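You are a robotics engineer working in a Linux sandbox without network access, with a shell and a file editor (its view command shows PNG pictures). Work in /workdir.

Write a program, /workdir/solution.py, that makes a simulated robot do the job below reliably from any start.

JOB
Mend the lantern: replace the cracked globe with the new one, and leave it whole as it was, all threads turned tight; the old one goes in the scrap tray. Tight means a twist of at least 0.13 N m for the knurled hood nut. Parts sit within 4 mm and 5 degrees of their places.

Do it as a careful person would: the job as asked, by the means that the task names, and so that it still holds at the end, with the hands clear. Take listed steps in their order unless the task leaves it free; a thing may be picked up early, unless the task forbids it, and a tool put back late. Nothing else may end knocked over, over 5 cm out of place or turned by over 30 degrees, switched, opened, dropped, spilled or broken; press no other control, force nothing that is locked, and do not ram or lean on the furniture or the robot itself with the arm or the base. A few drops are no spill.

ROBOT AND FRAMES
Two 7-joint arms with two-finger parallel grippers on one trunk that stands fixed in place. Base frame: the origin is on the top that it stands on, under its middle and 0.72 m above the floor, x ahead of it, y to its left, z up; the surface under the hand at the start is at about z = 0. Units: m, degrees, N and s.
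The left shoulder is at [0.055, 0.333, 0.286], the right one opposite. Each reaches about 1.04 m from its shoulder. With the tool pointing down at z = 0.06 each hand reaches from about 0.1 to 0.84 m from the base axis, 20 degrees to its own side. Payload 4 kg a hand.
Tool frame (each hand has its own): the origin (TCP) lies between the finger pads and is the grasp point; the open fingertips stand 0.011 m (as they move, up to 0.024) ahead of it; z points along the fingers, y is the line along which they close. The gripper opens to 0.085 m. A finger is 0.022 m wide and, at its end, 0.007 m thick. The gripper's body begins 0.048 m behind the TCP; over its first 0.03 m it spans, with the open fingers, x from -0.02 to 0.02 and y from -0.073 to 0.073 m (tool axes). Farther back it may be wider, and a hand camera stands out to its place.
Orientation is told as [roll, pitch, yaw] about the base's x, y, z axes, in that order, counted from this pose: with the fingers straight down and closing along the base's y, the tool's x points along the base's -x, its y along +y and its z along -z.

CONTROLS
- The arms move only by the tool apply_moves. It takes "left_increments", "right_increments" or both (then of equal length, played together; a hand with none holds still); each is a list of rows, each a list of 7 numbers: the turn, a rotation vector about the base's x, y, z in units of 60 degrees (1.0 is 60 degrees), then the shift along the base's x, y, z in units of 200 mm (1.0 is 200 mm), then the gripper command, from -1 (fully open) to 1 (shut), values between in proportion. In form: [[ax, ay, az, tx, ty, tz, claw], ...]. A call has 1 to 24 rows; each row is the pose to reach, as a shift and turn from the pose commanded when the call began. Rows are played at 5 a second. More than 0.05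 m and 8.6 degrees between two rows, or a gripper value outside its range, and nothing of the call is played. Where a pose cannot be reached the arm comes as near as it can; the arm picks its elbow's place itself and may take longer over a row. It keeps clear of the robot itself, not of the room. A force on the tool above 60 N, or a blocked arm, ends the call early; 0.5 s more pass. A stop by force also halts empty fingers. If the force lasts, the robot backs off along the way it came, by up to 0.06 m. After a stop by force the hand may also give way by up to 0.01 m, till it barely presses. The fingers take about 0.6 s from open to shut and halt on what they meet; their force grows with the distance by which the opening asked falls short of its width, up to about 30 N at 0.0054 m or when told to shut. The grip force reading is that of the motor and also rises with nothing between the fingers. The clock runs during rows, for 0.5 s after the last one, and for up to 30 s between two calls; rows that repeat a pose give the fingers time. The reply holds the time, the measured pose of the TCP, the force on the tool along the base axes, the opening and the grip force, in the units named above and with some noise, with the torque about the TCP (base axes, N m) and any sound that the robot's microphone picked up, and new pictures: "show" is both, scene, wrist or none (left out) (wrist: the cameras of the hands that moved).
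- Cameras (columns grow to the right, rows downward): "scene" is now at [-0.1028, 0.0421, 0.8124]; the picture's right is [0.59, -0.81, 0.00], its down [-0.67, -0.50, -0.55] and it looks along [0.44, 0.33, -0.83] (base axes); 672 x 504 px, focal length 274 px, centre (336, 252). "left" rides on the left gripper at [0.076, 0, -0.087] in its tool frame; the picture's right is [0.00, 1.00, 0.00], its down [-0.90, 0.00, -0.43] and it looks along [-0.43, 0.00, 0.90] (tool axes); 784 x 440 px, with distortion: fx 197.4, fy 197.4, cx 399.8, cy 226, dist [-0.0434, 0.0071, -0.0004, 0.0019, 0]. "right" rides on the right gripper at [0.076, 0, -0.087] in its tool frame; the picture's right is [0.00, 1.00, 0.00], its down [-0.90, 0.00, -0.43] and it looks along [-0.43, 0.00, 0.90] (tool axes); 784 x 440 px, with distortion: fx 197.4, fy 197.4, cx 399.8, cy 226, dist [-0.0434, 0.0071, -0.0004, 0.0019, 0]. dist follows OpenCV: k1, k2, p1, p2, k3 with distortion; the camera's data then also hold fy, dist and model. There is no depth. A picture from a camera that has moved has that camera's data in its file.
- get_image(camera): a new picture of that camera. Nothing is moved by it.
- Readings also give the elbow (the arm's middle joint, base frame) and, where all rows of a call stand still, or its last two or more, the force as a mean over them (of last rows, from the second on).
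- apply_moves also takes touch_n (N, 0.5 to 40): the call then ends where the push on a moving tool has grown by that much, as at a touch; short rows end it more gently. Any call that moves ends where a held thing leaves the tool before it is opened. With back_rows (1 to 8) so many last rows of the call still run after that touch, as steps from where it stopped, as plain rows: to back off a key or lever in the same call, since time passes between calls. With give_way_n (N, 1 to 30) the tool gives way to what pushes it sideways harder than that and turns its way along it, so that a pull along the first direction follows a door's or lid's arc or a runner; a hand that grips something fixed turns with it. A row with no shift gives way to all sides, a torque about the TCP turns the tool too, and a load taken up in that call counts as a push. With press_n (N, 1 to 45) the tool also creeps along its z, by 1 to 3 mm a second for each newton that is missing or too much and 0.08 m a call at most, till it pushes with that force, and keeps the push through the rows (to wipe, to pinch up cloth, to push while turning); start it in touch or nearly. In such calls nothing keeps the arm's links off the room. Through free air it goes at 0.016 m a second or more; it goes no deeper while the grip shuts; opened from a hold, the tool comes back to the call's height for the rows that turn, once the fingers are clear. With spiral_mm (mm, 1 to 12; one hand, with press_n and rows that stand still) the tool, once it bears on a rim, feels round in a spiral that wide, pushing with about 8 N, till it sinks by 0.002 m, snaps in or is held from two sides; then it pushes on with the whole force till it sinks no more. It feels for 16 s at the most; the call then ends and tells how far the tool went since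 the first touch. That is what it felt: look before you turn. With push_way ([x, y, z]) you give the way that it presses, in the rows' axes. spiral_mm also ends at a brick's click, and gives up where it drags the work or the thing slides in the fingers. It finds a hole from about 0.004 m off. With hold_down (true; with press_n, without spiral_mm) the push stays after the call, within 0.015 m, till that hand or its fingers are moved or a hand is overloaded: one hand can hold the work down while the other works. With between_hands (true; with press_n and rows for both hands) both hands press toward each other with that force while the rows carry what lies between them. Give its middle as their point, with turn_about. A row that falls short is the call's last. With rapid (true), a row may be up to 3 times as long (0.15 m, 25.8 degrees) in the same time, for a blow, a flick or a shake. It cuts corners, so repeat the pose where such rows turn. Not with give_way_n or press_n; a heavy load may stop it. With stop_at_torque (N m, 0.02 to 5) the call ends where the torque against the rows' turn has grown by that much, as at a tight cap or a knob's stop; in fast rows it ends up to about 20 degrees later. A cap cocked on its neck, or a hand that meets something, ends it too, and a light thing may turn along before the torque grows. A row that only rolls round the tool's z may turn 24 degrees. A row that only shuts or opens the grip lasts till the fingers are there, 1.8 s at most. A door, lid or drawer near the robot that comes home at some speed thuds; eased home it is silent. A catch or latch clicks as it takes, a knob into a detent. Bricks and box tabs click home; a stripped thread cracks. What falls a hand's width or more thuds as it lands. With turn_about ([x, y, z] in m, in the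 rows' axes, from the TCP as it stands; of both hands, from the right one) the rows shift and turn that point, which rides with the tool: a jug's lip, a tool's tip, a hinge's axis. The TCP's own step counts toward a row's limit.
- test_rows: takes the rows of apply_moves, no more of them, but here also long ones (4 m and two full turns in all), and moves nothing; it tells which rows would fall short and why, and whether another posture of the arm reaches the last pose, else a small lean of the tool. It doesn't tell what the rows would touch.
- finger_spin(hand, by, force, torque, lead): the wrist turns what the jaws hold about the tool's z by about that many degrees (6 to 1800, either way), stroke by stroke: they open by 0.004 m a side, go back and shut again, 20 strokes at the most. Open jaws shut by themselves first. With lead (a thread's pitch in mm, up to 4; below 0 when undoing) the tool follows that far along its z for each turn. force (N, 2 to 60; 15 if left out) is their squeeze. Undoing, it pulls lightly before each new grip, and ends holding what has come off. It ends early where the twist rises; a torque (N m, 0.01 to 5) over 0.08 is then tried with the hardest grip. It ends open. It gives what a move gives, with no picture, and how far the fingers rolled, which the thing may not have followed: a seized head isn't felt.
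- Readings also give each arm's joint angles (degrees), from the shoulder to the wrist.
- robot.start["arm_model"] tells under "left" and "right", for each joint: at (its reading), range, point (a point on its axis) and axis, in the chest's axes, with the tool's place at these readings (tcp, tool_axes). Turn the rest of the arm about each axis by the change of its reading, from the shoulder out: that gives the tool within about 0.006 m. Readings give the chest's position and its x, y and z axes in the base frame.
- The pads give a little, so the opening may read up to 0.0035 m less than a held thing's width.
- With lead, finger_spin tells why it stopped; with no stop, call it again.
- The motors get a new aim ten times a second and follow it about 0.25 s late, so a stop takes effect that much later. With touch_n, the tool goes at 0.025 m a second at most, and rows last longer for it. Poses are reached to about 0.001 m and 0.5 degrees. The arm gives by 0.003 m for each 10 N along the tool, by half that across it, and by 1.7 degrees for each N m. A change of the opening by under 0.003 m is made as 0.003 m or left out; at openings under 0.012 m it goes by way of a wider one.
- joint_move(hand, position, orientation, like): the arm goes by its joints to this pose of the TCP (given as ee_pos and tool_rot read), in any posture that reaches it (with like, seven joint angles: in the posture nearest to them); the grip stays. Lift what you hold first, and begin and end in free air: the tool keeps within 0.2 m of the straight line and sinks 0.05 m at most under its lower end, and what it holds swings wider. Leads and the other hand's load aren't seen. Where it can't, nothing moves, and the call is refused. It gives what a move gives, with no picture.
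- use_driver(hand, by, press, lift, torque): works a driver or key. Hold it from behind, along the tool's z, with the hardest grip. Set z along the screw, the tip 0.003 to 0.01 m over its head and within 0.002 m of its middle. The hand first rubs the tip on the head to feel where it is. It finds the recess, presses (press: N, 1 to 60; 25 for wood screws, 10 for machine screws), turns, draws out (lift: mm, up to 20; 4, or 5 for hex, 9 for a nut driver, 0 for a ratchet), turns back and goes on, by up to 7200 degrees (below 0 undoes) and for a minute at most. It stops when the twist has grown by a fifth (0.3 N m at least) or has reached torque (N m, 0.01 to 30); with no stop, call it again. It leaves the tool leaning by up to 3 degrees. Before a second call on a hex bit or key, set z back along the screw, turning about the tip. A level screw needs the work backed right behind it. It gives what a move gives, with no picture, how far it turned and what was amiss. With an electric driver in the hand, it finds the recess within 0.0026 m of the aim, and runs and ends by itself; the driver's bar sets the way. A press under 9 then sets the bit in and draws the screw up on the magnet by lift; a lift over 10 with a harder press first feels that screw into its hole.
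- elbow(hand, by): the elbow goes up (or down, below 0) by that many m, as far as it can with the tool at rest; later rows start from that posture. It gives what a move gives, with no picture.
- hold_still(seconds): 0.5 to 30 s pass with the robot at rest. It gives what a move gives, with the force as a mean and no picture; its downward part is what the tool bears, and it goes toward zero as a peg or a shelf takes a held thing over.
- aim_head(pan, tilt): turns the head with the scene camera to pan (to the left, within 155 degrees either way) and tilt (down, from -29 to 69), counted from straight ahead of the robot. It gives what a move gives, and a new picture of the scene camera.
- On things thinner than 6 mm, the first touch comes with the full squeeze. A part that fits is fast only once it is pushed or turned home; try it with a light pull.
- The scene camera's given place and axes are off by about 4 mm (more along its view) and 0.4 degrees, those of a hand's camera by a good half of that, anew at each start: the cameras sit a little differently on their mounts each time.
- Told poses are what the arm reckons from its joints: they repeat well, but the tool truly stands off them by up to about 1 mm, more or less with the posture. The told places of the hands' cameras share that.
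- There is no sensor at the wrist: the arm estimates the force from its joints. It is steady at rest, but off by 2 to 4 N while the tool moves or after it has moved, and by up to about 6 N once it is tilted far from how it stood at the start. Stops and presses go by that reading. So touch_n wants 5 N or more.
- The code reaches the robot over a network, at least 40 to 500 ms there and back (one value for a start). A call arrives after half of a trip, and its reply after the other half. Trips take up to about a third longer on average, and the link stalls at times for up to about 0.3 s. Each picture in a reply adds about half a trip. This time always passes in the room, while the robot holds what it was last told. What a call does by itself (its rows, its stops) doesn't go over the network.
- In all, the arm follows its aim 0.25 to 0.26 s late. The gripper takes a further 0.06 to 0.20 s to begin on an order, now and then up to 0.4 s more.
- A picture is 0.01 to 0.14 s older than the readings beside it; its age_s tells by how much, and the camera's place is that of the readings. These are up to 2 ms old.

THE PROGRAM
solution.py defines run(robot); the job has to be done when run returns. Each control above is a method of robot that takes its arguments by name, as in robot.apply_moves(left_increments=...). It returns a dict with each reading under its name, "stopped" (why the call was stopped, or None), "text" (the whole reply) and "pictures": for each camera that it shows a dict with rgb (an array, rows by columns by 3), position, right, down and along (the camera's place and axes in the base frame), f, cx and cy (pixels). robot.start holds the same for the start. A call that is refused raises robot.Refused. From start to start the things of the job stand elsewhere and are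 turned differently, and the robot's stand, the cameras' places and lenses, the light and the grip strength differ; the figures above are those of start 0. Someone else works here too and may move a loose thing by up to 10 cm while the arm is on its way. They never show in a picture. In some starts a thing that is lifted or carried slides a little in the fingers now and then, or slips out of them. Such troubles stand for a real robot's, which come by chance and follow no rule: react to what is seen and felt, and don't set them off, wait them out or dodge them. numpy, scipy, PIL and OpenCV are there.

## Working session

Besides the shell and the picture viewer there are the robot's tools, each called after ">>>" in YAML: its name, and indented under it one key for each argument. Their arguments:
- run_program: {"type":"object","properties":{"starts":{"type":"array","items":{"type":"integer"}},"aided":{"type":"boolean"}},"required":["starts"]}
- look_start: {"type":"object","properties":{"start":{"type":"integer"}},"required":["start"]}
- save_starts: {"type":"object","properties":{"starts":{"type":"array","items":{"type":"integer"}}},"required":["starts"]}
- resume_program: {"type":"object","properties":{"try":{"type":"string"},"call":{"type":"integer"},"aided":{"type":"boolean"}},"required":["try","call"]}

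Start 0 reads:
time: 0.0
left_ee_pos: [0.3093, 0.4466, 0.4552]
left_tool_rot: [0.0, 0.0, -0.1]
left_force: [0.3, 0.0, 0.0]
left_torque: [0.01, 0.04, -0.02]
left_grip_width: 0.0853
left_gripper_force: 0.0
left_joint angles: [-59.1, -4.5, -29.6, 82.9, -2.2, 100.9, -150.9]
left_elbow: [0.0359, 0.3022, 0.705]
right_ee_pos: [0.4589, 0.0217, 0.3612]
right_tool_rot: [0.1, -0.1, 0.1]
right_force: [0.0, 0.0, 0.2]
right_torque: [0.0, -0.01, 0.0]
right_grip_width: 0.0853
right_gripper_force: 0.1
right_joint angles: [40.6, 31.2, -1.3, 54.2, 0.7, 94.5, 138.4]
right_elbow: [0.229, -0.192, 0.646]
chest position: [-0.0001, 0.0, 0.2858]
chest axes: [[1.0, 0.0, 0.0], [0.0, 1.0, 0.0], [0.0, 0.0, 1.0]]
head pan, tilt: [36.4, 56.6]
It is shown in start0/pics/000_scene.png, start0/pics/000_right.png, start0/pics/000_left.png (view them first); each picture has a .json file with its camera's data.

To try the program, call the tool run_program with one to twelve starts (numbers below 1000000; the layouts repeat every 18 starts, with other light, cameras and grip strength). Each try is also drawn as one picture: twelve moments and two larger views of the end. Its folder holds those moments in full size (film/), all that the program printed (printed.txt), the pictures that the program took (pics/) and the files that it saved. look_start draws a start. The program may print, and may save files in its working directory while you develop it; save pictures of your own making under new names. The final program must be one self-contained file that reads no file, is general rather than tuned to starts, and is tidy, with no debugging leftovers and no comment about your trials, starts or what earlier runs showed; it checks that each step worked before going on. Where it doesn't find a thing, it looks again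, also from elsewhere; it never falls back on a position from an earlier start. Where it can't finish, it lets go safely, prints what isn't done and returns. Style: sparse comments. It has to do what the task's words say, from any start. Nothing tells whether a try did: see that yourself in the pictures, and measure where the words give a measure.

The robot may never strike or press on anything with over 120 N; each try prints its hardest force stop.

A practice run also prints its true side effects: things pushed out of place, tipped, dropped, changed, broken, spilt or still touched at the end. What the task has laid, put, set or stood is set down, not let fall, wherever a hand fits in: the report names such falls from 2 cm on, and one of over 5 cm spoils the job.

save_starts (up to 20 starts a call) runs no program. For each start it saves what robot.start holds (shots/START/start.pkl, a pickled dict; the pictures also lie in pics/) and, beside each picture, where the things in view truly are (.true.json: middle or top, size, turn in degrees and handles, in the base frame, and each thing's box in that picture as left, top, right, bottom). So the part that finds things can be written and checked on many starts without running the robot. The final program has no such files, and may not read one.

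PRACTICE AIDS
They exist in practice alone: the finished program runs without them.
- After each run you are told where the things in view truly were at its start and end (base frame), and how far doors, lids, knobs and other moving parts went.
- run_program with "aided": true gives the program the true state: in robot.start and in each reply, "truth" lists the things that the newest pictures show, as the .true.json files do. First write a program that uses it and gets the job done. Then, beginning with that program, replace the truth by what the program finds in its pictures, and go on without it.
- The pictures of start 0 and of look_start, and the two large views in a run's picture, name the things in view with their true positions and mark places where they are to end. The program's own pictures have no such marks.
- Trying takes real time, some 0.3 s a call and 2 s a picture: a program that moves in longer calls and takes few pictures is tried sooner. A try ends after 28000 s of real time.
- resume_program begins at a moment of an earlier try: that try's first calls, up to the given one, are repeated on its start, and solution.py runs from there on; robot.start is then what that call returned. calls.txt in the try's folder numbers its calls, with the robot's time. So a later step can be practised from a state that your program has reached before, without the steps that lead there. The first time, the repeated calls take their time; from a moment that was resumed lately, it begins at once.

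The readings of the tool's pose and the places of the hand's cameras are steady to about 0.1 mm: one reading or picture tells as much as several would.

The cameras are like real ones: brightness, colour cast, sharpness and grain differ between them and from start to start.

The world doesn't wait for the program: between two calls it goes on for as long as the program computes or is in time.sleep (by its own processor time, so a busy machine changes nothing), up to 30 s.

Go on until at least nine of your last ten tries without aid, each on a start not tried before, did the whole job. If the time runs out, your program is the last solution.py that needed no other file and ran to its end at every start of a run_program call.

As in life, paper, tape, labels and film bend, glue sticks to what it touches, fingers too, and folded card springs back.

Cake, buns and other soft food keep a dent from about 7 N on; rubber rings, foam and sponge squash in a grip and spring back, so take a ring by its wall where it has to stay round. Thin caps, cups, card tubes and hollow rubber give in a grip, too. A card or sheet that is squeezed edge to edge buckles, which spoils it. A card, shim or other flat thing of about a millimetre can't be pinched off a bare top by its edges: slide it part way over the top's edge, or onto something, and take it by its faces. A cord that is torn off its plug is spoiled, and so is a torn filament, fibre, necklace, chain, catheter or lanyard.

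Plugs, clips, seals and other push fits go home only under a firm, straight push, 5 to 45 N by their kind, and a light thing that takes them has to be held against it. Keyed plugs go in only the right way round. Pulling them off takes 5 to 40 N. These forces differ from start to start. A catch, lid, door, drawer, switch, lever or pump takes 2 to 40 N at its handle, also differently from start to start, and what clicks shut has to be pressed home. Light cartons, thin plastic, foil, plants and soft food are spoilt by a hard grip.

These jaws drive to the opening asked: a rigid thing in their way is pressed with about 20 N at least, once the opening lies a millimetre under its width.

```bash
cd /workdir; ls -laR . | head -50; cat start0/pics/*.json; nproc; free -g
```

```text
.:
total 16
drwxr-xr-x  4 agent agent 4096 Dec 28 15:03 .
drwxr-xr-x 22 root  root  4096 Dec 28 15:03 ..
drwxr-xr-x  2 agent agent 4096 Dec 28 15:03 pics
drwxr-xr-x  3 agent agent 4096 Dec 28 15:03 start0

./pics:
total 8
drwxr-xr-x 2 agent agent 4096 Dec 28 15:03 .
drwxr-xr-x 4 agent agent 4096 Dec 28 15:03 ..

./start0:
total 12
drwxr-xr-x 3 agent agent 4096 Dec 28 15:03 .
drwxr-xr-x 4 agent agent 4096 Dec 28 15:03 ..
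drwxr-xr-x 2 agent agent 4096 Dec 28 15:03 pics

./start0/pics:
total 1612
drwxr-xr-x 2 agent agent   4096 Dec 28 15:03 .
drwxr-xr-x 3 agent agent   4096 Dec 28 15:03 ..
-rw-r--r-- 1 agent agent    274 Jan  1  1970 000_left.json
-rw-r--r-- 1 agent agent 544355 Jan  1  1970 000_left.png
-rw-r--r-- 1 agent agent    270 Jan  1  1970 000_right.json
-rw-r--r-- 1 agent agent 520717 Jan  1  1970 000_right.png
-rw-r--r-- 1 agent agent    198 Jan  1  1970 000_scene.json
-rw-r--r-- 1 agent agent 557135 Jan  1  1970 000_scene.png
{"position": [0.2338, 0.4463, 0.542], "right": [0.0001, 1.0, -0.0005], "down": [0.9025, 0.0002, 0.4307], "along": [0.4307, -0.0005, -0.9025], "f": 197.4, "cx": 399.8, "cy": 226.0, "fy": 197.4, "dist": [-0.0434, 0.0071, -0.0004, 0.0019, 0], "model": "radial", "age_s": 0.031}{"position": [0.3828, 0.0213, 0.4487], "right": [-0.002, 1.0, 0.0006], "down": [0.902, 0.0016, 0.4317], "along": [0.4317, 0.0014, -0.902], "f": 197.4, "cx": 399.8, "cy": 226.0, "fy": 197.4, "dist": [-0.0434, 0.0071, -0.0004, 0.0019, 0], "model": "radial", "age_s": 0.04}{"position": [-0.1028, 0.0421, 0.8124], "right": [0.593, -0.8052, 0.0], "down": [-0.6723, -0.4952, -0.5504], "along": [0.4431, 0.3264, -0.8349], "f": 273.7, "cx": 336.0, "cy": 252.0, "age_s": 0.025}2
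               total        used        free      shared  buff/cache   available
Mem:               3           0           3           0           0           3
Swap:              0           0           0
```

View /workdir/start0/pics/000_scene.png

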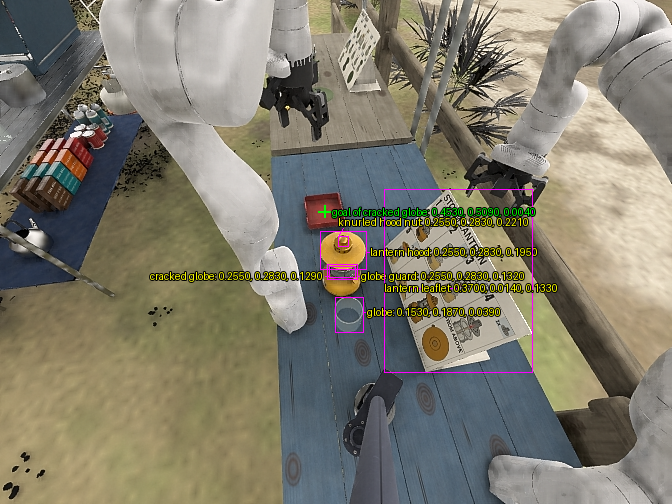

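View /workdir/start0/pics/000_right.png

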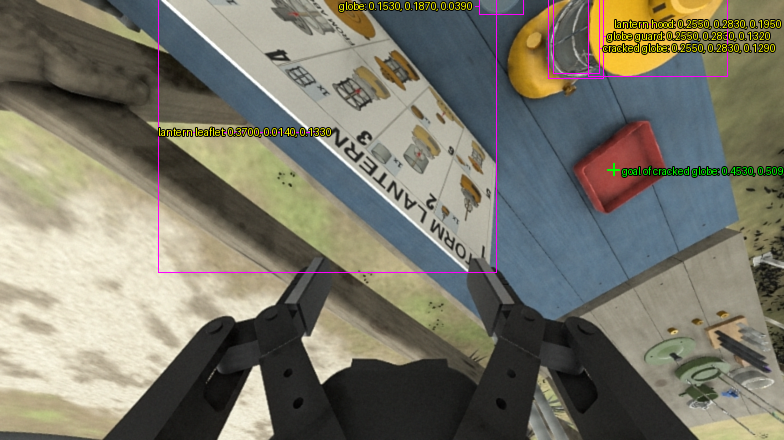

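View /workdir/start0/pics/000_left.png

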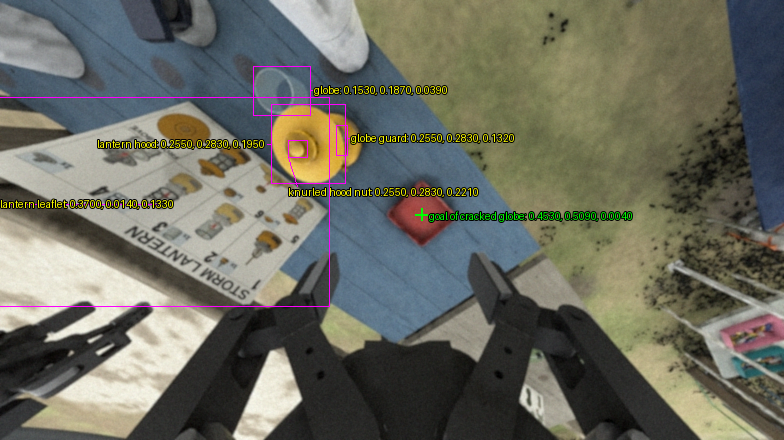

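>>> save_starts:
  starts: [0,1,2,3,4,5,6,7,8,9,10,11,12,13,14,15,16,17]

```text
shots/0: start.pkl, pics/000_scene.true.json, pics/000_right.true.json, pics/000_left.true.json
shots/1: start.pkl, pics/000_scene.true.json, pics/000_right.true.json, pics/000_left.true.json
shots/2: start.pkl, pics/000_scene.true.json, pics/000_right.true.json, pics/000_left.true.json
shots/3: start.pkl, pics/000_scene.true.json, pics/000_right.true.json, pics/000_left.true.json
shots/4: start.pkl, pics/000_scene.true.json, pics/000_right.true.json, pics/000_left.true.json
shots/5: start.pkl, pics/000_scene.true.json, pics/000_right.true.json, pics/000_left.true.json
shots/6: start.pkl, pics/000_scene.true.json, pics/000_right.true.json, pics/000_left.true.json
shots/7: start.pkl, pics/000_scene.true.json, pics/000_right.true.json, pics/000_left.true.json
shots/8: start.pkl, pics/000_scene.true.json, pics/000_right.true.json, pics/000_left.true.json
shots/9: start.pkl, pics/000_scene.true.json, pics/000_right.true.json, pics/000_left.true.json
shots/10: start.pkl, pics/000_scene.true.json, pics/000_right.true.json, pics/000_left.true.json
shots/11: start.pkl, pics/000_scene.true.json, pics/000_right.true.json, pics/000_left.true.json
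shots/12: start.pkl, pics/000_scene.true.json, pics/000_right.true.json, pics/000_left.true.json
shots/13: start.pkl, pics/000_scene.true.json, pics/000_right.true.json, pics/000_left.true.json
shots/14: start.pkl, pics/000_scene.true.json, pics/000_right.true.json, pics/000_left.true.json
shots/15: start.pkl, pics/000_scene.true.json, pics/000_right.true.json, pics/000_left.true.json
shots/16: start.pkl, pics/000_scene.true.json, pics/000_right.true.json, pics/000_left.true.json
shots/17: start.pkl, pics/000_scene.true.json, pics/000_right.true.json, pics/000_left.true.json
```

```bash
cd /workdir; ls shots shots/0 shots/0/pics; cat shots/0/pics/000_scene.true.json; echo; python3 -c "
import pickle
d=pickle.load(open('shots/0/start.pkl','rb'))
for k,v in d.items():
    if k=='pictures':
        for c,p in v.items(): print(c,{a:(b if a!='rgb' else b.shape) for a,b in p.items()})
    else: print(k,':',v)
"; python3 -c "import cv2,scipy,numpy,sys;print(cv2.__version__,scipy.__version__,numpy.__version__,sys.version)"; pip list 2>/dev/null
```

```text
shots:
0
1
10
11
12
13
14
15
16
17
2
3
4
5
6
7
8
9

shots/0:
pics
start.pkl

shots/0/pics:
000_left.json
000_left.png
000_left.true.json
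000_right.json
000_right.png
000_right.true.json
000_scene.json
000_scene.png
000_scene.true.json
{"time_s": 0.0, "things": [{"name": "globe", "centre": [0.153, 0.187, 0.039], "size": [0.081, 0.081, 0.078], "yaw": 76.0, "tilt": 0, "foot_top_z": [0.0, 0.078], "box": [335, 297, 363, 332]}, {"name": "globe guard", "centre": [0.255, 0.283, 0.132], "size": [0.094, 0.094, 0.083], "yaw": -135.0, "tilt": 0, "foot_top_z": [0.09, 0.173], "box": [327, 264, 357, 279]}, {"name": "lantern hood", "centre": [0.255, 0.283, 0.195], "size": [0.128, 0.128, 0.036], "yaw": -135.0, "tilt": 0, "foot_top_z": [0.177, 0.213], "box": [320, 231, 366, 269]}, {"name": "knurled hood nut", "centre": [0.255, 0.283, 0.221], "size": [0.024, 0.024, 0.016], "yaw": -135.0, "tilt": 0, "foot_top_z": [0.213, 0.229], "box": [338, 236, 348, 246]}, {"name": "cracked globe", "centre": [0.255, 0.283, 0.129], "size": [0.081, 0.081, 0.078], "yaw": -135.0, "tilt": 0, "foot_top_z": [0.09, 0.168], "box": [329, 266, 355, 277]}, {"name": "scrap", "top": [0.453, 0.509, 0.004], "size": [0.144, 0.134], "yaw": -135.0}, {"name": "lantern leaflet", "centre": [0.37, 0.014, 0.133], "size": [0.42, 0.193, 0.265], "yaw": -133.0, "tilt": 0, "foot_top_z": [0.0, 0.265], "box": [384, 189, 532, 372]}]}
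stopped : None
text : time: 0.0
left_ee_pos: [0.3093, 0.4466, 0.4552]
left_tool_rot: [0.0, 0.0, -0.1]
left_force: [0.3, 0.0, 0.0]
left_torque: [0.01, 0.04, -0.02]
left_grip_width: 0.0853
left_gripper_force: 0.0
left_joint angles: [-59.1, -4.5, -29.6, 82.9, -2.2, 100.9, -150.9]
left_elbow: [0.0359, 0.3022, 0.705]
right_ee_pos: [0.4589, 0.0217, 0.3612]
right_tool_rot: [0.1, -0.1, 0.1]
right_force: [0.0, 0.0, 0.2]
right_torque: [0.0, -0.01, 0.0]
right_grip_width: 0.0853
right_gripper_force: 0.1
right_joint angles: [40.6, 31.2, -1.3, 54.2, 0.7, 94.5, 138.4]
right_elbow: [0.229, -0.192, 0.646]
chest position: [-0.0001, 0.0, 0.2858]
chest axes: [[1.0, 0.0, 0.0], [0.0, 1.0, 0.0], [0.0, 0.0, 1.0]]
head pan, tilt: [36.4, 56.6]
time : 0.0
left_ee_pos : [0.3093, 0.4466, 0.4552]
left_tool_rot : [0.0, 0.0, -0.1]
left_force : [0.3, 0.0, 0.0]
left_torque : [0.01, 0.04, -0.02]
left_grip_width : 0.0853
left_gripper_force : 0.0
left_joint angles : [-59.1, -4.5, -29.6, 82.9, -2.2, 100.9, -150.9]
left_elbow : [0.0359, 0.3022, 0.705]
right_ee_pos : [0.4589, 0.0217, 0.3612]
right_tool_rot : [0.1, -0.1, 0.1]
right_force : [0.0, 0.0, 0.2]
right_torque : [0.0, -0.01, 0.0]
right_grip_width : 0.0853
right_gripper_force : 0.1
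right_joint angles : [40.6, 31.2, -1.3, 54.2, 0.7, 94.5, 138.4]
right_elbow : [0.229, -0.192, 0.646]
chest position : [-0.0001, 0.0, 0.2858]
chest axes : [[1.0, 0.0, 0.0], [0.0, 1.0, 0.0], [0.0, 0.0, 1.0]]
head pan, tilt : [36.4, 56.6]
scene {'position': array([-0.1028,  0.0421,  0.8124]), 'right': array([ 0.593 , -0.8052,  0.    ]), 'down': array([-0.6723, -0.4952, -0.5504]), 'along': array([ 0.4431,  0.3264, -0.8349]), 'f': 273.7, 'cx': 336.0, 'cy': 252.0, 'age_s': 0.025, 'rgb': (504, 672, 3)}
right {'position': array([0.3828, 0.0213, 0.4487]), 'right': array([-2.e-03,  1.e+00,  6.e-04]), 'down': array([0.902 , 0.0016, 0.4317]), 'along': array([ 0.4317,  0.0014, -0.902 ]), 'f': 197.4, 'cx': 399.8, 'cy': 226.0, 'fy': 197.4, 'dist': array([-0.0434,  0.0071, -0.0004,  0.0019,  0.    ]), 'model': 'radial', 'age_s': 0.04, 'rgb': (440, 784, 3)}
left {'position': array([0.2338, 0.4463, 0.542 ]), 'right': array([ 1.e-04,  1.e+00, -5.e-04]), 'down': array([9.025e-01, 2.000e-04, 4.307e-01]), 'along': array([ 4.307e-01, -5.000e-04, -9.025e-01]), 'f': 197.4, 'cx': 399.8, 'cy': 226.0, 'fy': 197.4, 'dist': array([-0.0434,  0.0071, -0.0004,  0.0019,  0.    ]), 'model': 'radial', 'age_s': 0.031, 'rgb': (440, 784, 3)}
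arm_model : {'left': {'at': [-59.06, -4.46, -29.62, 82.93, -2.25, 100.94, -150.85], 'range': [[-175.0, 175.0], [-126.0, 126.0], [-175.0, 175.0], [2.0, 145.0], [-175.0, 175.0], [-117.0, 117.0], [-175.0, 175.0]], 'point': [[0.06, 0.33, -0.1283], [0.0554, 0.3328, 0.0], [0.0415, 0.322, 0.2098], [0.0362, 0.3024, 0.4193], [0.2182, 0.3964, 0.4586], [0.3092, 0.4468, 0.4787], [0.3093, 0.4466, 0.3113]], 'axis': [[0.0, 0.0, -1.0], [-0.8577, 0.5142, 0.0], [-0.04, -0.0668, 0.997], [-0.4923, 0.8696, 0.0385], [0.8579, 0.4774, 0.1899], [-0.4862, 0.8739, -0.0001], [0.0001, 0.0, -1.0]], 'slides': [False, False, False, False, False, False, False], 'tcp': [0.3093, 0.4466, 0.1692], 'tool_axes': [[-1.0, 0.001, -0.0001], [0.001, 1.0, 0.0], [0.0001, 0.0, -1.0]]}, 'right': {'at': [40.61, 31.23, -1.35, 54.19, 0.69, 94.49, 138.36], 'range': [[-175.0, 175.0], [-126.0, 126.0], [-175.0, 175.0], [2.0, 145.0], [-175.0, 175.0], [-117.0, 117.0], [-175.0, 175.0]], 'point': [[0.06, -0.33, -0.1283], [0.0635, -0.3341, 0.0], [0.1505, -0.2679, 0.1799], [0.229, -0.1921, 0.3599], [0.3799, -0.0492, 0.3766], [0.4586, 0.0212, 0.3851], [0.4587, 0.0216, 0.2176]], 'axis': [[0.0, 0.0, 1.0], [-0.651, 0.7591, 0.0], [-0.3936, -0.3375, -0.8551], [-0.666, 0.7458, 0.0122], [-0.7442, -0.6632, -0.0798], [-0.6654, 0.7465, 0.0002], [-0.0011, -0.0012, 1.0]], 'slides': [False, False, False, False, False, False, False], 'tcp': [0.4588, 0.0217, 0.0756], 'tool_axes': [[-1.0, -0.0012, -0.0011], [-0.0012, 1.0, 0.0012], [0.0011, 0.0012, -1.0]]}}
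4.12.0 1.16.1 2.3.5 3.13.15 (main, Aug  5 2026, 12:25:43) [GCC 15.3.0]
```

```bash
cd /workdir; python3 -c "
import pickle,json
for s in range(18):
    d=pickle.load(open(f'shots/{s}/start.pkl','rb'))
    T={}
    for c in ['scene','left','right']:
        for t in json.load(open(f'shots/{s}/pics/000_{c}.true.json'))['things']: T[t['name']]=t
    print('---',s,d['left_ee_pos'],d['left_tool_rot'],d['right_ee_pos'],d['right_tool_rot'],d['head pan, tilt'],d['chest position'],d['pictures']['scene']['position'],d['pictures']['scene']['f'],d['pictures']['left']['f'])
    for n,t in T.items(): print('   ',n,t.get('centre',t.get('top')),t['size'],t['yaw'],t.get('foot_top_z'))
"
python3 -c "
from PIL import Image
for k in range(3):
    W=Image.new('RGB',(672*3,504*2))
    for i in range(6):
        W.paste(Image.open(f'shots/{k*6+i}/pics/000_scene.png'),(672*(i%3),504*(i//3)))
    W.save(f'pics/m{k}.png')
"
```

```text
--- 0 [0.3093, 0.4466, 0.4552] [0.0, 0.0, -0.1] [0.4589, 0.0217, 0.3612] [0.1, -0.1, 0.1] [36.4, 56.6] [-0.0001, 0.0, 0.2858] [-0.1028  0.0421  0.8124] 273.7 197.4
    globe [0.153, 0.187, 0.039] [0.081, 0.081, 0.078] 76.0 [0.0, 0.078]
    globe guard [0.255, 0.283, 0.132] [0.094, 0.094, 0.083] -135.0 [0.09, 0.173]
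    lantern hood [0.255, 0.283, 0.195] [0.128, 0.128, 0.036] -135.0 [0.177, 0.213]
    knurled hood nut [0.255, 0.283, 0.221] [0.024, 0.024, 0.016] -135.0 [0.213, 0.229]
    cracked globe [0.255, 0.283, 0.129] [0.081, 0.081, 0.078] -135.0 [0.09, 0.168]
    scrap [0.453, 0.509, 0.004] [0.144, 0.134] -135.0 None
    lantern leaflet [0.37, 0.014, 0.133] [0.42, 0.193, 0.265] -133.0 [0.0, 0.265]
--- 1 [0.4187, 0.3462, 0.3995] [-0.1, -0.1, 0.0] [0.4593, -0.0232, 0.3605] [0.1, -0.1, 0.1] [-8.7, 68.8] [0.0002, 0.0, 0.2856] [-0.1043 -0.0086  0.7988] 296.8 197.4
    globe [0.493, 0.244, 0.039] [0.081, 0.081, 0.078] 142.0 [0.0, 0.078]
    globe guard [0.311, 0.142, 0.132] [0.094, 0.094, 0.083] 45.0 [0.09, 0.173]
    lantern hood [0.311, 0.142, 0.195] [0.128, 0.128, 0.036] 45.0 [0.177, 0.213]
    knurled hood nut [0.311, 0.142, 0.221] [0.024, 0.024, 0.016] 45.0 [0.213, 0.229]
    cracked globe [0.311, 0.142, 0.129] [0.081, 0.081, 0.078] 45.0 [0.09, 0.168]
    scrap [0.113, -0.085, 0.004] [0.144, 0.134] 45.0 None
    lantern leaflet [0.355, 0.539, 0.133] [0.42, 0.193, 0.265] 58.0 [0.0, 0.265]
    storm lantern [0.309, 0.14, 0.11] [0.133, 0.128, 0.221] 45.0 [0.0, 0.221]
--- 2 [0.4136, 0.4714, 0.4148] [0.1, 0.0, 0.1] [0.3756, -0.0106, 0.4431] [0.0, 0.0, 0.0] [9.7, 68.8] [-0.0001, -0.0001, 0.2856] [-0.1045  0.0095  0.7988] 345.2 197.4
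    globe [0.431, 0.263, 0.039] [0.081, 0.081, 0.078] -17.0 [0.0, 0.078]
    globe guard [0.311, 0.142, 0.132] [0.094, 0.094, 0.083] 45.0 [0.09, 0.173]
    lantern hood [0.311, 0.142, 0.195] [0.128, 0.128, 0.036] 45.0 [0.177, 0.213]
    knurled hood nut [0.311, 0.142, 0.221] [0.024, 0.024, 0.016] 45.0 [0.213, 0.229]
    cracked globe [0.311, 0.142, 0.129] [0.081, 0.081, 0.078] 45.0 [0.09, 0.168]
    scrap [0.113, -0.085, 0.004] [0.144, 0.134] 45.0 None
    lantern leaflet [0.363, 0.551, 0.133] [0.42, 0.193, 0.265] 39.0 [0.0, 0.265]
    storm lantern [0.309, 0.14, 0.11] [0.133, 0.128, 0.221] 45.0 [0.0, 0.221]
--- 3 [0.3727, 0.5043, 0.4148] [0.0, 0.0, 0.0] [0.3758, 0.0176, 0.4166] [0.0, 0.0, 0.0] [41.6, 63.8] [-0.0002, -0.0, 0.2856] [-0.113   0.0417  0.804 ] 298.7 197.4
    globe [0.153, 0.168, 0.039] [0.081, 0.081, 0.078] 96.0 [0.0, 0.078]
    globe guard [0.255, 0.283, 0.132] [0.094, 0.094, 0.083] -135.0 [0.09, 0.173]
    lantern hood [0.255, 0.283, 0.195] [0.128, 0.128, 0.036] -135.0 [0.177, 0.213]
    knurled hood nut [0.255, 0.283, 0.221] [0.024, 0.024, 0.016] -135.0 [0.213, 0.229]
    cracked globe [0.255, 0.283, 0.129] [0.081, 0.081, 0.078] -135.0 [0.09, 0.168]
    scrap [0.453, 0.509, 0.004] [0.144, 0.134] -135.0 None
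    lantern leaflet [0.396, -0.018, 0.133] [0.42, 0.193, 0.265] -126.0 [0.0, 0.265]
    scrap tray [0.453, 0.509, 0.015] [0.15, 0.14, 0.03] -135.0 [0.0, 0.03]
--- 4 [0.3125, 0.3368, 0.4145] [0.0, 0.0, 0.0] [0.3757, 0.0041, 0.392] [0.0, 0.1, 0.0] [10.3, 65.9] [0.0002, -0.0, 0.2858] [-0.1009  0.0106  0.8017] 313.4 197.4
    globe [0.581, 0.36, 0.039] [0.081, 0.081, 0.078] 144.0 [0.0, 0.078]
    globe guard [0.382, 0.212, 0.132] [0.094, 0.094, 0.083] 45.0 [0.09, 0.173]
    lantern hood [0.382, 0.212, 0.195] [0.128, 0.128, 0.036] 45.0 [0.177, 0.213]
    knurled hood nut [0.382, 0.212, 0.221] [0.024, 0.024, 0.016] 45.0 [0.213, 0.229]
    cracked globe [0.382, 0.212, 0.129] [0.081, 0.081, 0.078] 45.0 [0.09, 0.168]
    scrap [0.184, -0.014, 0.004] [0.144, 0.134] 45.0 None
    storm lantern [0.38, 0.21, 0.11] [0.133, 0.128, 0.221] 45.0 [0.0, 0.221]
    lantern leaflet [0.407, 0.552, 0.133] [0.42, 0.193, 0.265] 39.0 [0.0, 0.265]
    scrap tray [0.184, -0.014, 0.015] [0.15, 0.14, 0.03] 45.0 [0.0, 0.03]
--- 5 [0.2585, 0.2733, 0.4608] [0.0, 0.0, 0.0] [0.3762, 0.0156, 0.4515] [0.1, -0.1, 0.1] [20.8, 68.8] [0.0002, -0.0001, 0.2858] [-0.1073  0.02    0.7988] 304.6 197.4
    globe [0.181, 0.296, 0.039] [0.081, 0.081, 0.078] -3.0 [0.0, 0.078]
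    globe guard [0.12, 0.12, 0.132] [0.094, 0.094, 0.083] 90.0 [0.09, 0.173]
    lantern hood [0.12, 0.12, 0.195] [0.128, 0.128, 0.036] 90.0 [0.177, 0.213]
    knurled hood nut [0.12, 0.12, 0.221] [0.024, 0.024, 0.016] 90.0 [0.213, 0.229]
    cracked globe [0.12, 0.12, 0.129] [0.081, 0.081, 0.078] 90.0 [0.09, 0.168]
    scrap [0.14, -0.18, 0.004] [0.144, 0.134] 90.0 None
--- 6 [0.3448, 0.4192, 0.4687] [-0.2, 0.0, 0.1] [0.3754, 0.0227, 0.4058] [0.0, 0.0, 0.0] [4.2, 61.5] [0.0, 0.0001, 0.2856] [-0.0946  0.0047  0.8066] 345.3 197.4
    globe [0.482, 0.319, 0.039] [0.081, 0.081, 0.078] -43.0 [0.0, 0.078]
    globe guard [0.382, 0.212, 0.132] [0.094, 0.094, 0.083] 45.0 [0.09, 0.173]
    lantern hood [0.382, 0.212, 0.195] [0.128, 0.128, 0.036] 45.0 [0.177, 0.213]
    knurled hood nut [0.382, 0.212, 0.221] [0.024, 0.024, 0.016] 45.0 [0.213, 0.229]
    cracked globe [0.382, 0.212, 0.129] [0.081, 0.081, 0.078] 45.0 [0.09, 0.168]
    scrap [0.184, -0.014, 0.004] [0.144, 0.134] 45.0 None
    lantern leaflet [0.296, 0.517, 0.133] [0.42, 0.193, 0.265] 27.0 [0.0, 0.265]
    storm lantern [0.38, 0.21, 0.11] [0.133, 0.128, 0.221] 45.0 [0.0, 0.221]
    scrap tray [0.184, -0.014, 0.015] [0.15, 0.14, 0.03] 45.0 [0.0, 0.03]
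--- 7 [0.356, 0.4916, 0.4459] [0.0, 0.0, 0.1] [0.3701, 0.0675, 0.4406] [0.0, 0.0, 0.0] [31.6, 61.3] [-0.0001, -0.0, 0.2858] [-0.1039  0.0345  0.8068] 285.1 197.4
    globe [0.105, 0.122, 0.039] [0.081, 0.081, 0.078] 74.0 [0.0, 0.078]
    globe guard [0.255, 0.354, 0.132] [0.094, 0.094, 0.083] -135.0 [0.09, 0.173]
    lantern hood [0.255, 0.354, 0.195] [0.128, 0.128, 0.036] -135.0 [0.177, 0.213]
    knurled hood nut [0.255, 0.354, 0.221] [0.024, 0.024, 0.016] -135.0 [0.213, 0.229]
    cracked globe [0.255, 0.354, 0.129] [0.081, 0.081, 0.078] -135.0 [0.09, 0.168]
    scrap [0.453, 0.58, 0.004] [0.144, 0.134] -135.0 None
    lantern leaflet [0.407, 0.115, 0.133] [0.42, 0.193, 0.265] -138.0 [0.0, 0.265]
    storm lantern [0.256, 0.355, 0.11] [0.133, 0.128, 0.221] -135.0 [0.0, 0.221]
--- 8 [0.3689, 0.0739, 0.3607] [0.0, 0.0, -0.1] [0.4017, -0.2226, 0.3988] [0.0, 0.0, 0.0] [4.6, 64.3] [-0.0001, 0.0002, 0.2857] [-0.0982  0.005   0.8034] 327.8 197.4
    globe [0.194, 0.154, 0.039] [0.081, 0.081, 0.078] 111.0 [0.0, 0.078]
    globe guard [0.212, -0.042, 0.132] [0.094, 0.094, 0.083] 135.0 [0.09, 0.173]
    lantern hood [0.212, -0.042, 0.195] [0.128, 0.128, 0.036] 135.0 [0.177, 0.213]
    knurled hood nut [0.212, -0.042, 0.221] [0.024, 0.024, 0.016] 135.0 [0.213, 0.229]
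    cracked globe [0.212, -0.042, 0.129] [0.081, 0.081, 0.078] 135.0 [0.09, 0.168]
    scrap [0.438, -0.241, 0.004] [0.144, 0.134] 135.0 None
    storm lantern [0.214, -0.044, 0.11] [0.133, 0.128, 0.221] 135.0 [0.0, 0.221]
    scrap tray [0.438, -0.241, 0.015] [0.15, 0.14, 0.03] 135.0 [0.0, 0.03]
--- 9 [0.4537, 0.0725, 0.4082] [0.0, 0.1, 0.0] [0.2963, -0.232, 0.4718] [0.0, 0.1, -0.1] [-12.5, 65.0] [-0.0001, -0.0001, 0.2859] [-0.1002 -0.0133  0.8027] 343.4 197.4
    globe [0.201, 0.166, 0.039] [0.081, 0.081, 0.078] -116.0 [0.0, 0.078]
    globe guard [0.212, -0.042, 0.132] [0.094, 0.094, 0.083] 135.0 [0.09, 0.173]
    lantern hood [0.212, -0.042, 0.195] [0.128, 0.128, 0.036] 135.0 [0.177, 0.213]
    knurled hood nut [0.212, -0.042, 0.221] [0.024, 0.024, 0.016] 135.0 [0.213, 0.229]
    cracked globe [0.212, -0.042, 0.129] [0.081, 0.081, 0.078] 135.0 [0.09, 0.168]
    scrap [0.438, -0.241, 0.004] [0.144, 0.134] 135.0 None
--- 10 [0.368, 0.4001, 0.4328] [0.0, 0.0, 0.1] [0.4594, -0.016, 0.361] [0.0, -0.1, 0.1] [7.7, 65.6] [-0.0001, -0.0001, 0.2859] [-0.1001  0.008   0.8021] 274.4 197.4
    globe [0.463, 0.301, 0.039] [0.081, 0.081, 0.078] 56.0 [0.0, 0.078]
    globe guard [0.311, 0.142, 0.132] [0.094, 0.094, 0.083] 45.0 [0.09, 0.173]
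    lantern hood [0.311, 0.142, 0.195] [0.128, 0.128, 0.036] 45.0 [0.177, 0.213]
    knurled hood nut [0.311, 0.142, 0.221] [0.024, 0.024, 0.016] 45.0 [0.213, 0.229]
    cracked globe [0.311, 0.142, 0.129] [0.081, 0.081, 0.078] 45.0 [0.09, 0.168]
    scrap [0.113, -0.085, 0.004] [0.144, 0.134] 45.0 None
    lantern leaflet [0.353, 0.543, 0.133] [0.42, 0.193, 0.265] 54.0 [0.0, 0.265]
    storm lantern [0.309, 0.14, 0.11] [0.133, 0.128, 0.221] 45.0 [0.0, 0.221]
--- 11 [0.4304, 0.4557, 0.3866] [0.0, 0.0, 0.0] [0.3761, 0.0012, 0.406] [0.0, 0.0, 0.1] [34.2, 66.0] [0.0, 0.0001, 0.2857] [-0.1104  0.0337  0.8016] 296.5 197.4
    globe [0.125, 0.147, 0.039] [0.081, 0.081, 0.078] 74.0 [0.0, 0.078]
    globe guard [0.255, 0.283, 0.132] [0.094, 0.094, 0.083] -135.0 [0.09, 0.173]
    lantern hood [0.255, 0.283, 0.195] [0.128, 0.128, 0.036] -135.0 [0.177, 0.213]
    knurled hood nut [0.255, 0.283, 0.221] [0.024, 0.024, 0.016] -135.0 [0.213, 0.229]
    cracked globe [0.255, 0.283, 0.129] [0.081, 0.081, 0.078] -135.0 [0.09, 0.168]
    scrap [0.453, 0.509, 0.004] [0.144, 0.134] -135.0 None
    lantern leaflet [0.341, -0.003, 0.133] [0.42, 0.193, 0.265] -120.0 [0.0, 0.265]
    scrap tray [0.453, 0.509, 0.015] [0.15, 0.14, 0.03] -135.0 [0.0, 0.03]
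    storm lantern [0.256, 0.285, 0.11] [0.133, 0.128, 0.221] -135.0 [0.0, 0.221]
--- 12 [0.3316, 0.3186, 0.4105] [0.0, -0.1, -0.2] [0.376, 0.0073, 0.4042] [0.0, 0.0, -0.1] [12.0, 64.9] [-0.0001, -0.0, 0.2856] [-0.1     0.0128  0.8027] 253.6 197.4
    globe [0.514, 0.32, 0.039] [0.081, 0.081, 0.078] -109.0 [0.0, 0.078]
    globe guard [0.311, 0.141, 0.132] [0.094, 0.094, 0.083] 45.0 [0.09, 0.173]
    lantern hood [0.311, 0.141, 0.195] [0.128, 0.128, 0.036] 45.0 [0.177, 0.213]
    knurled hood nut [0.311, 0.141, 0.221] [0.024, 0.024, 0.016] 45.0 [0.213, 0.229]
    cracked globe [0.311, 0.141, 0.129] [0.081, 0.081, 0.078] 45.0 [0.09, 0.168]
    scrap [0.113, -0.085, 0.004] [0.144, 0.134] 45.0 None
    storm lantern [0.309, 0.14, 0.11] [0.133, 0.128, 0.221] 45.0 [0.0, 0.221]
    lantern leaflet [0.284, 0.541, 0.133] [0.42, 0.193, 0.265] 36.0 [0.0, 0.265]
--- 13 [0.3694, 0.5074, 0.3951] [0.1, 0.0, 0.0] [0.3748, 0.0318, 0.4453] [0.0, -0.1, -0.1] [20.5, 61.5] [-0.0001, -0.0, 0.2859] [-0.0986  0.0229  0.8066] 348.3 197.4
    globe [0.478, 0.337, 0.039] [0.081, 0.081, 0.078] 114.0 [0.0, 0.078]
    globe guard [0.382, 0.212, 0.132] [0.094, 0.094, 0.083] 45.0 [0.09, 0.173]
    lantern hood [0.382, 0.212, 0.195] [0.128, 0.128, 0.036] 45.0 [0.177, 0.213]
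    knurled hood nut [0.382, 0.212, 0.221] [0.024, 0.024, 0.016] 45.0 [0.213, 0.229]
    cracked globe [0.382, 0.212, 0.129] [0.081, 0.081, 0.078] 45.0 [0.09, 0.168]
    scrap [0.184, -0.014, 0.004] [0.144, 0.134] 45.0 None
    lantern leaflet [0.28, 0.576, 0.133] [0.42, 0.193, 0.265] 46.0 [0.0, 0.265]
    storm lantern [0.38, 0.21, 0.11] [0.133, 0.128, 0.221] 45.0 [0.0, 0.221]
--- 14 [0.3924, 0.4976, 0.4206] [0.1, 0.1, 0.2] [0.46, 0.0073, 0.3611] [0.0, -0.1, -0.1] [58.9, 65.5] [-0.0003, -0.0, 0.2857] [-0.1287  0.0518  0.8021] 274.6 197.4
    globe [0.123, 0.169, 0.039] [0.081, 0.081, 0.078] -58.0 [0.0, 0.078]
    globe guard [0.255, 0.283, 0.132] [0.094, 0.094, 0.083] -135.0 [0.09, 0.173]
    lantern hood [0.255, 0.283, 0.195] [0.128, 0.128, 0.036] -135.0 [0.177, 0.213]
    knurled hood nut [0.255, 0.283, 0.221] [0.024, 0.024, 0.016] -135.0 [0.213, 0.229]
    cracked globe [0.255, 0.283, 0.129] [0.081, 0.081, 0.078] -135.0 [0.09, 0.168]
    scrap [0.453, 0.509, 0.004] [0.144, 0.134] -135.0 None
    lantern leaflet [0.364, -0.035, 0.133] [0.42, 0.193, 0.265] -126.0 [0.0, 0.265]
    scrap tray [0.453, 0.509, 0.015] [0.15, 0.14, 0.03] -135.0 [0.0, 0.03]
--- 15 [0.2439, 0.2864, 0.4781] [0.0, 0.0, 0.1] [0.3757, 0.021, 0.3841] [0.1, 0.0, 0.0] [-5.2, 62.2] [0.0, -0.0, 0.2858] [-0.0956 -0.0059  0.8057] 308.3 197.4
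    globe [0.506, 0.205, 0.039] [0.081, 0.081, 0.078] -22.0 [0.0, 0.078]
    globe guard [0.311, 0.142, 0.132] [0.094, 0.094, 0.083] 45.0 [0.09, 0.173]
    lantern hood [0.311, 0.142, 0.195] [0.128, 0.128, 0.036] 45.0 [0.177, 0.213]
    knurled hood nut [0.311, 0.142, 0.221] [0.024, 0.024, 0.016] 45.0 [0.213, 0.229]
    cracked globe [0.311, 0.142, 0.129] [0.081, 0.081, 0.078] 45.0 [0.09, 0.168]
    scrap [0.113, -0.085, 0.004] [0.144, 0.134] 45.0 None
    storm lantern [0.309, 0.14, 0.11] [0.133, 0.128, 0.221] 45.0 [0.0, 0.221]
--- 16 [0.4118, 0.3553, 0.4053] [0.0, -0.1, 0.1] [0.3761, 0.0036, 0.3849] [0.0, -0.1, 0.0] [10.6, 64.6] [0.0002, -0.0, 0.286] [-0.0994  0.0113  0.8031] 276.8 197.4
    globe [0.463, 0.192, 0.039] [0.081, 0.081, 0.078] -117.0 [0.0, 0.078]
    globe guard [0.311, 0.141, 0.132] [0.094, 0.094, 0.083] 45.0 [0.09, 0.173]
    lantern hood [0.311, 0.141, 0.195] [0.128, 0.128, 0.036] 45.0 [0.177, 0.213]
    knurled hood nut [0.311, 0.141, 0.221] [0.024, 0.024, 0.016] 45.0 [0.213, 0.229]
    cracked globe [0.311, 0.141, 0.129] [0.081, 0.081, 0.078] 45.0 [0.09, 0.168]
    scrap [0.113, -0.085, 0.004] [0.144, 0.134] 45.0 None
    storm lantern [0.309, 0.14, 0.11] [0.133, 0.128, 0.221] 45.0 [0.0, 0.221]
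    lantern leaflet [0.313, 0.582, 0.133] [0.42, 0.193, 0.265] 51.0 [0.0, 0.265]
--- 17 [0.3699, 0.507, 0.4044] [0.1, 0.0, 0.0] [0.4576, 0.0496, 0.3619] [0.2, 0.0, -0.2] [17.8, 68.8] [-0.0001, -0.0, 0.2857] [-0.1063  0.0172  0.7988] 319.0 197.4
    globe [0.028, 0.15, 0.039] [0.081, 0.081, 0.078] -144.0 [0.0, 0.078]
    globe guard [0.255, 0.283, 0.132] [0.094, 0.094, 0.083] -135.0 [0.09, 0.173]
    lantern hood [0.255, 0.283, 0.195] [0.128, 0.128, 0.036] -135.0 [0.177, 0.213]
    knurled hood nut [0.255, 0.283, 0.221] [0.024, 0.024, 0.016] -135.0 [0.213, 0.229]
    cracked globe [0.255, 0.283, 0.129] [0.081, 0.081, 0.078] -135.0 [0.09, 0.168]
    scrap [0.453, 0.509, 0.004] [0.144, 0.134] -135.0 None
    lantern leaflet [0.3, 0.005, 0.133] [0.42, 0.193, 0.265] -122.0 [0.0, 0.265]
    scrap tray [0.453, 0.509, 0.015] [0.15, 0.14, 0.03] -135.0 [0.0, 0.03]
    storm lantern [0.256, 0.285, 0.11] [0.133, 0.128, 0.221] -135.0 [0.0, 0.221]
```

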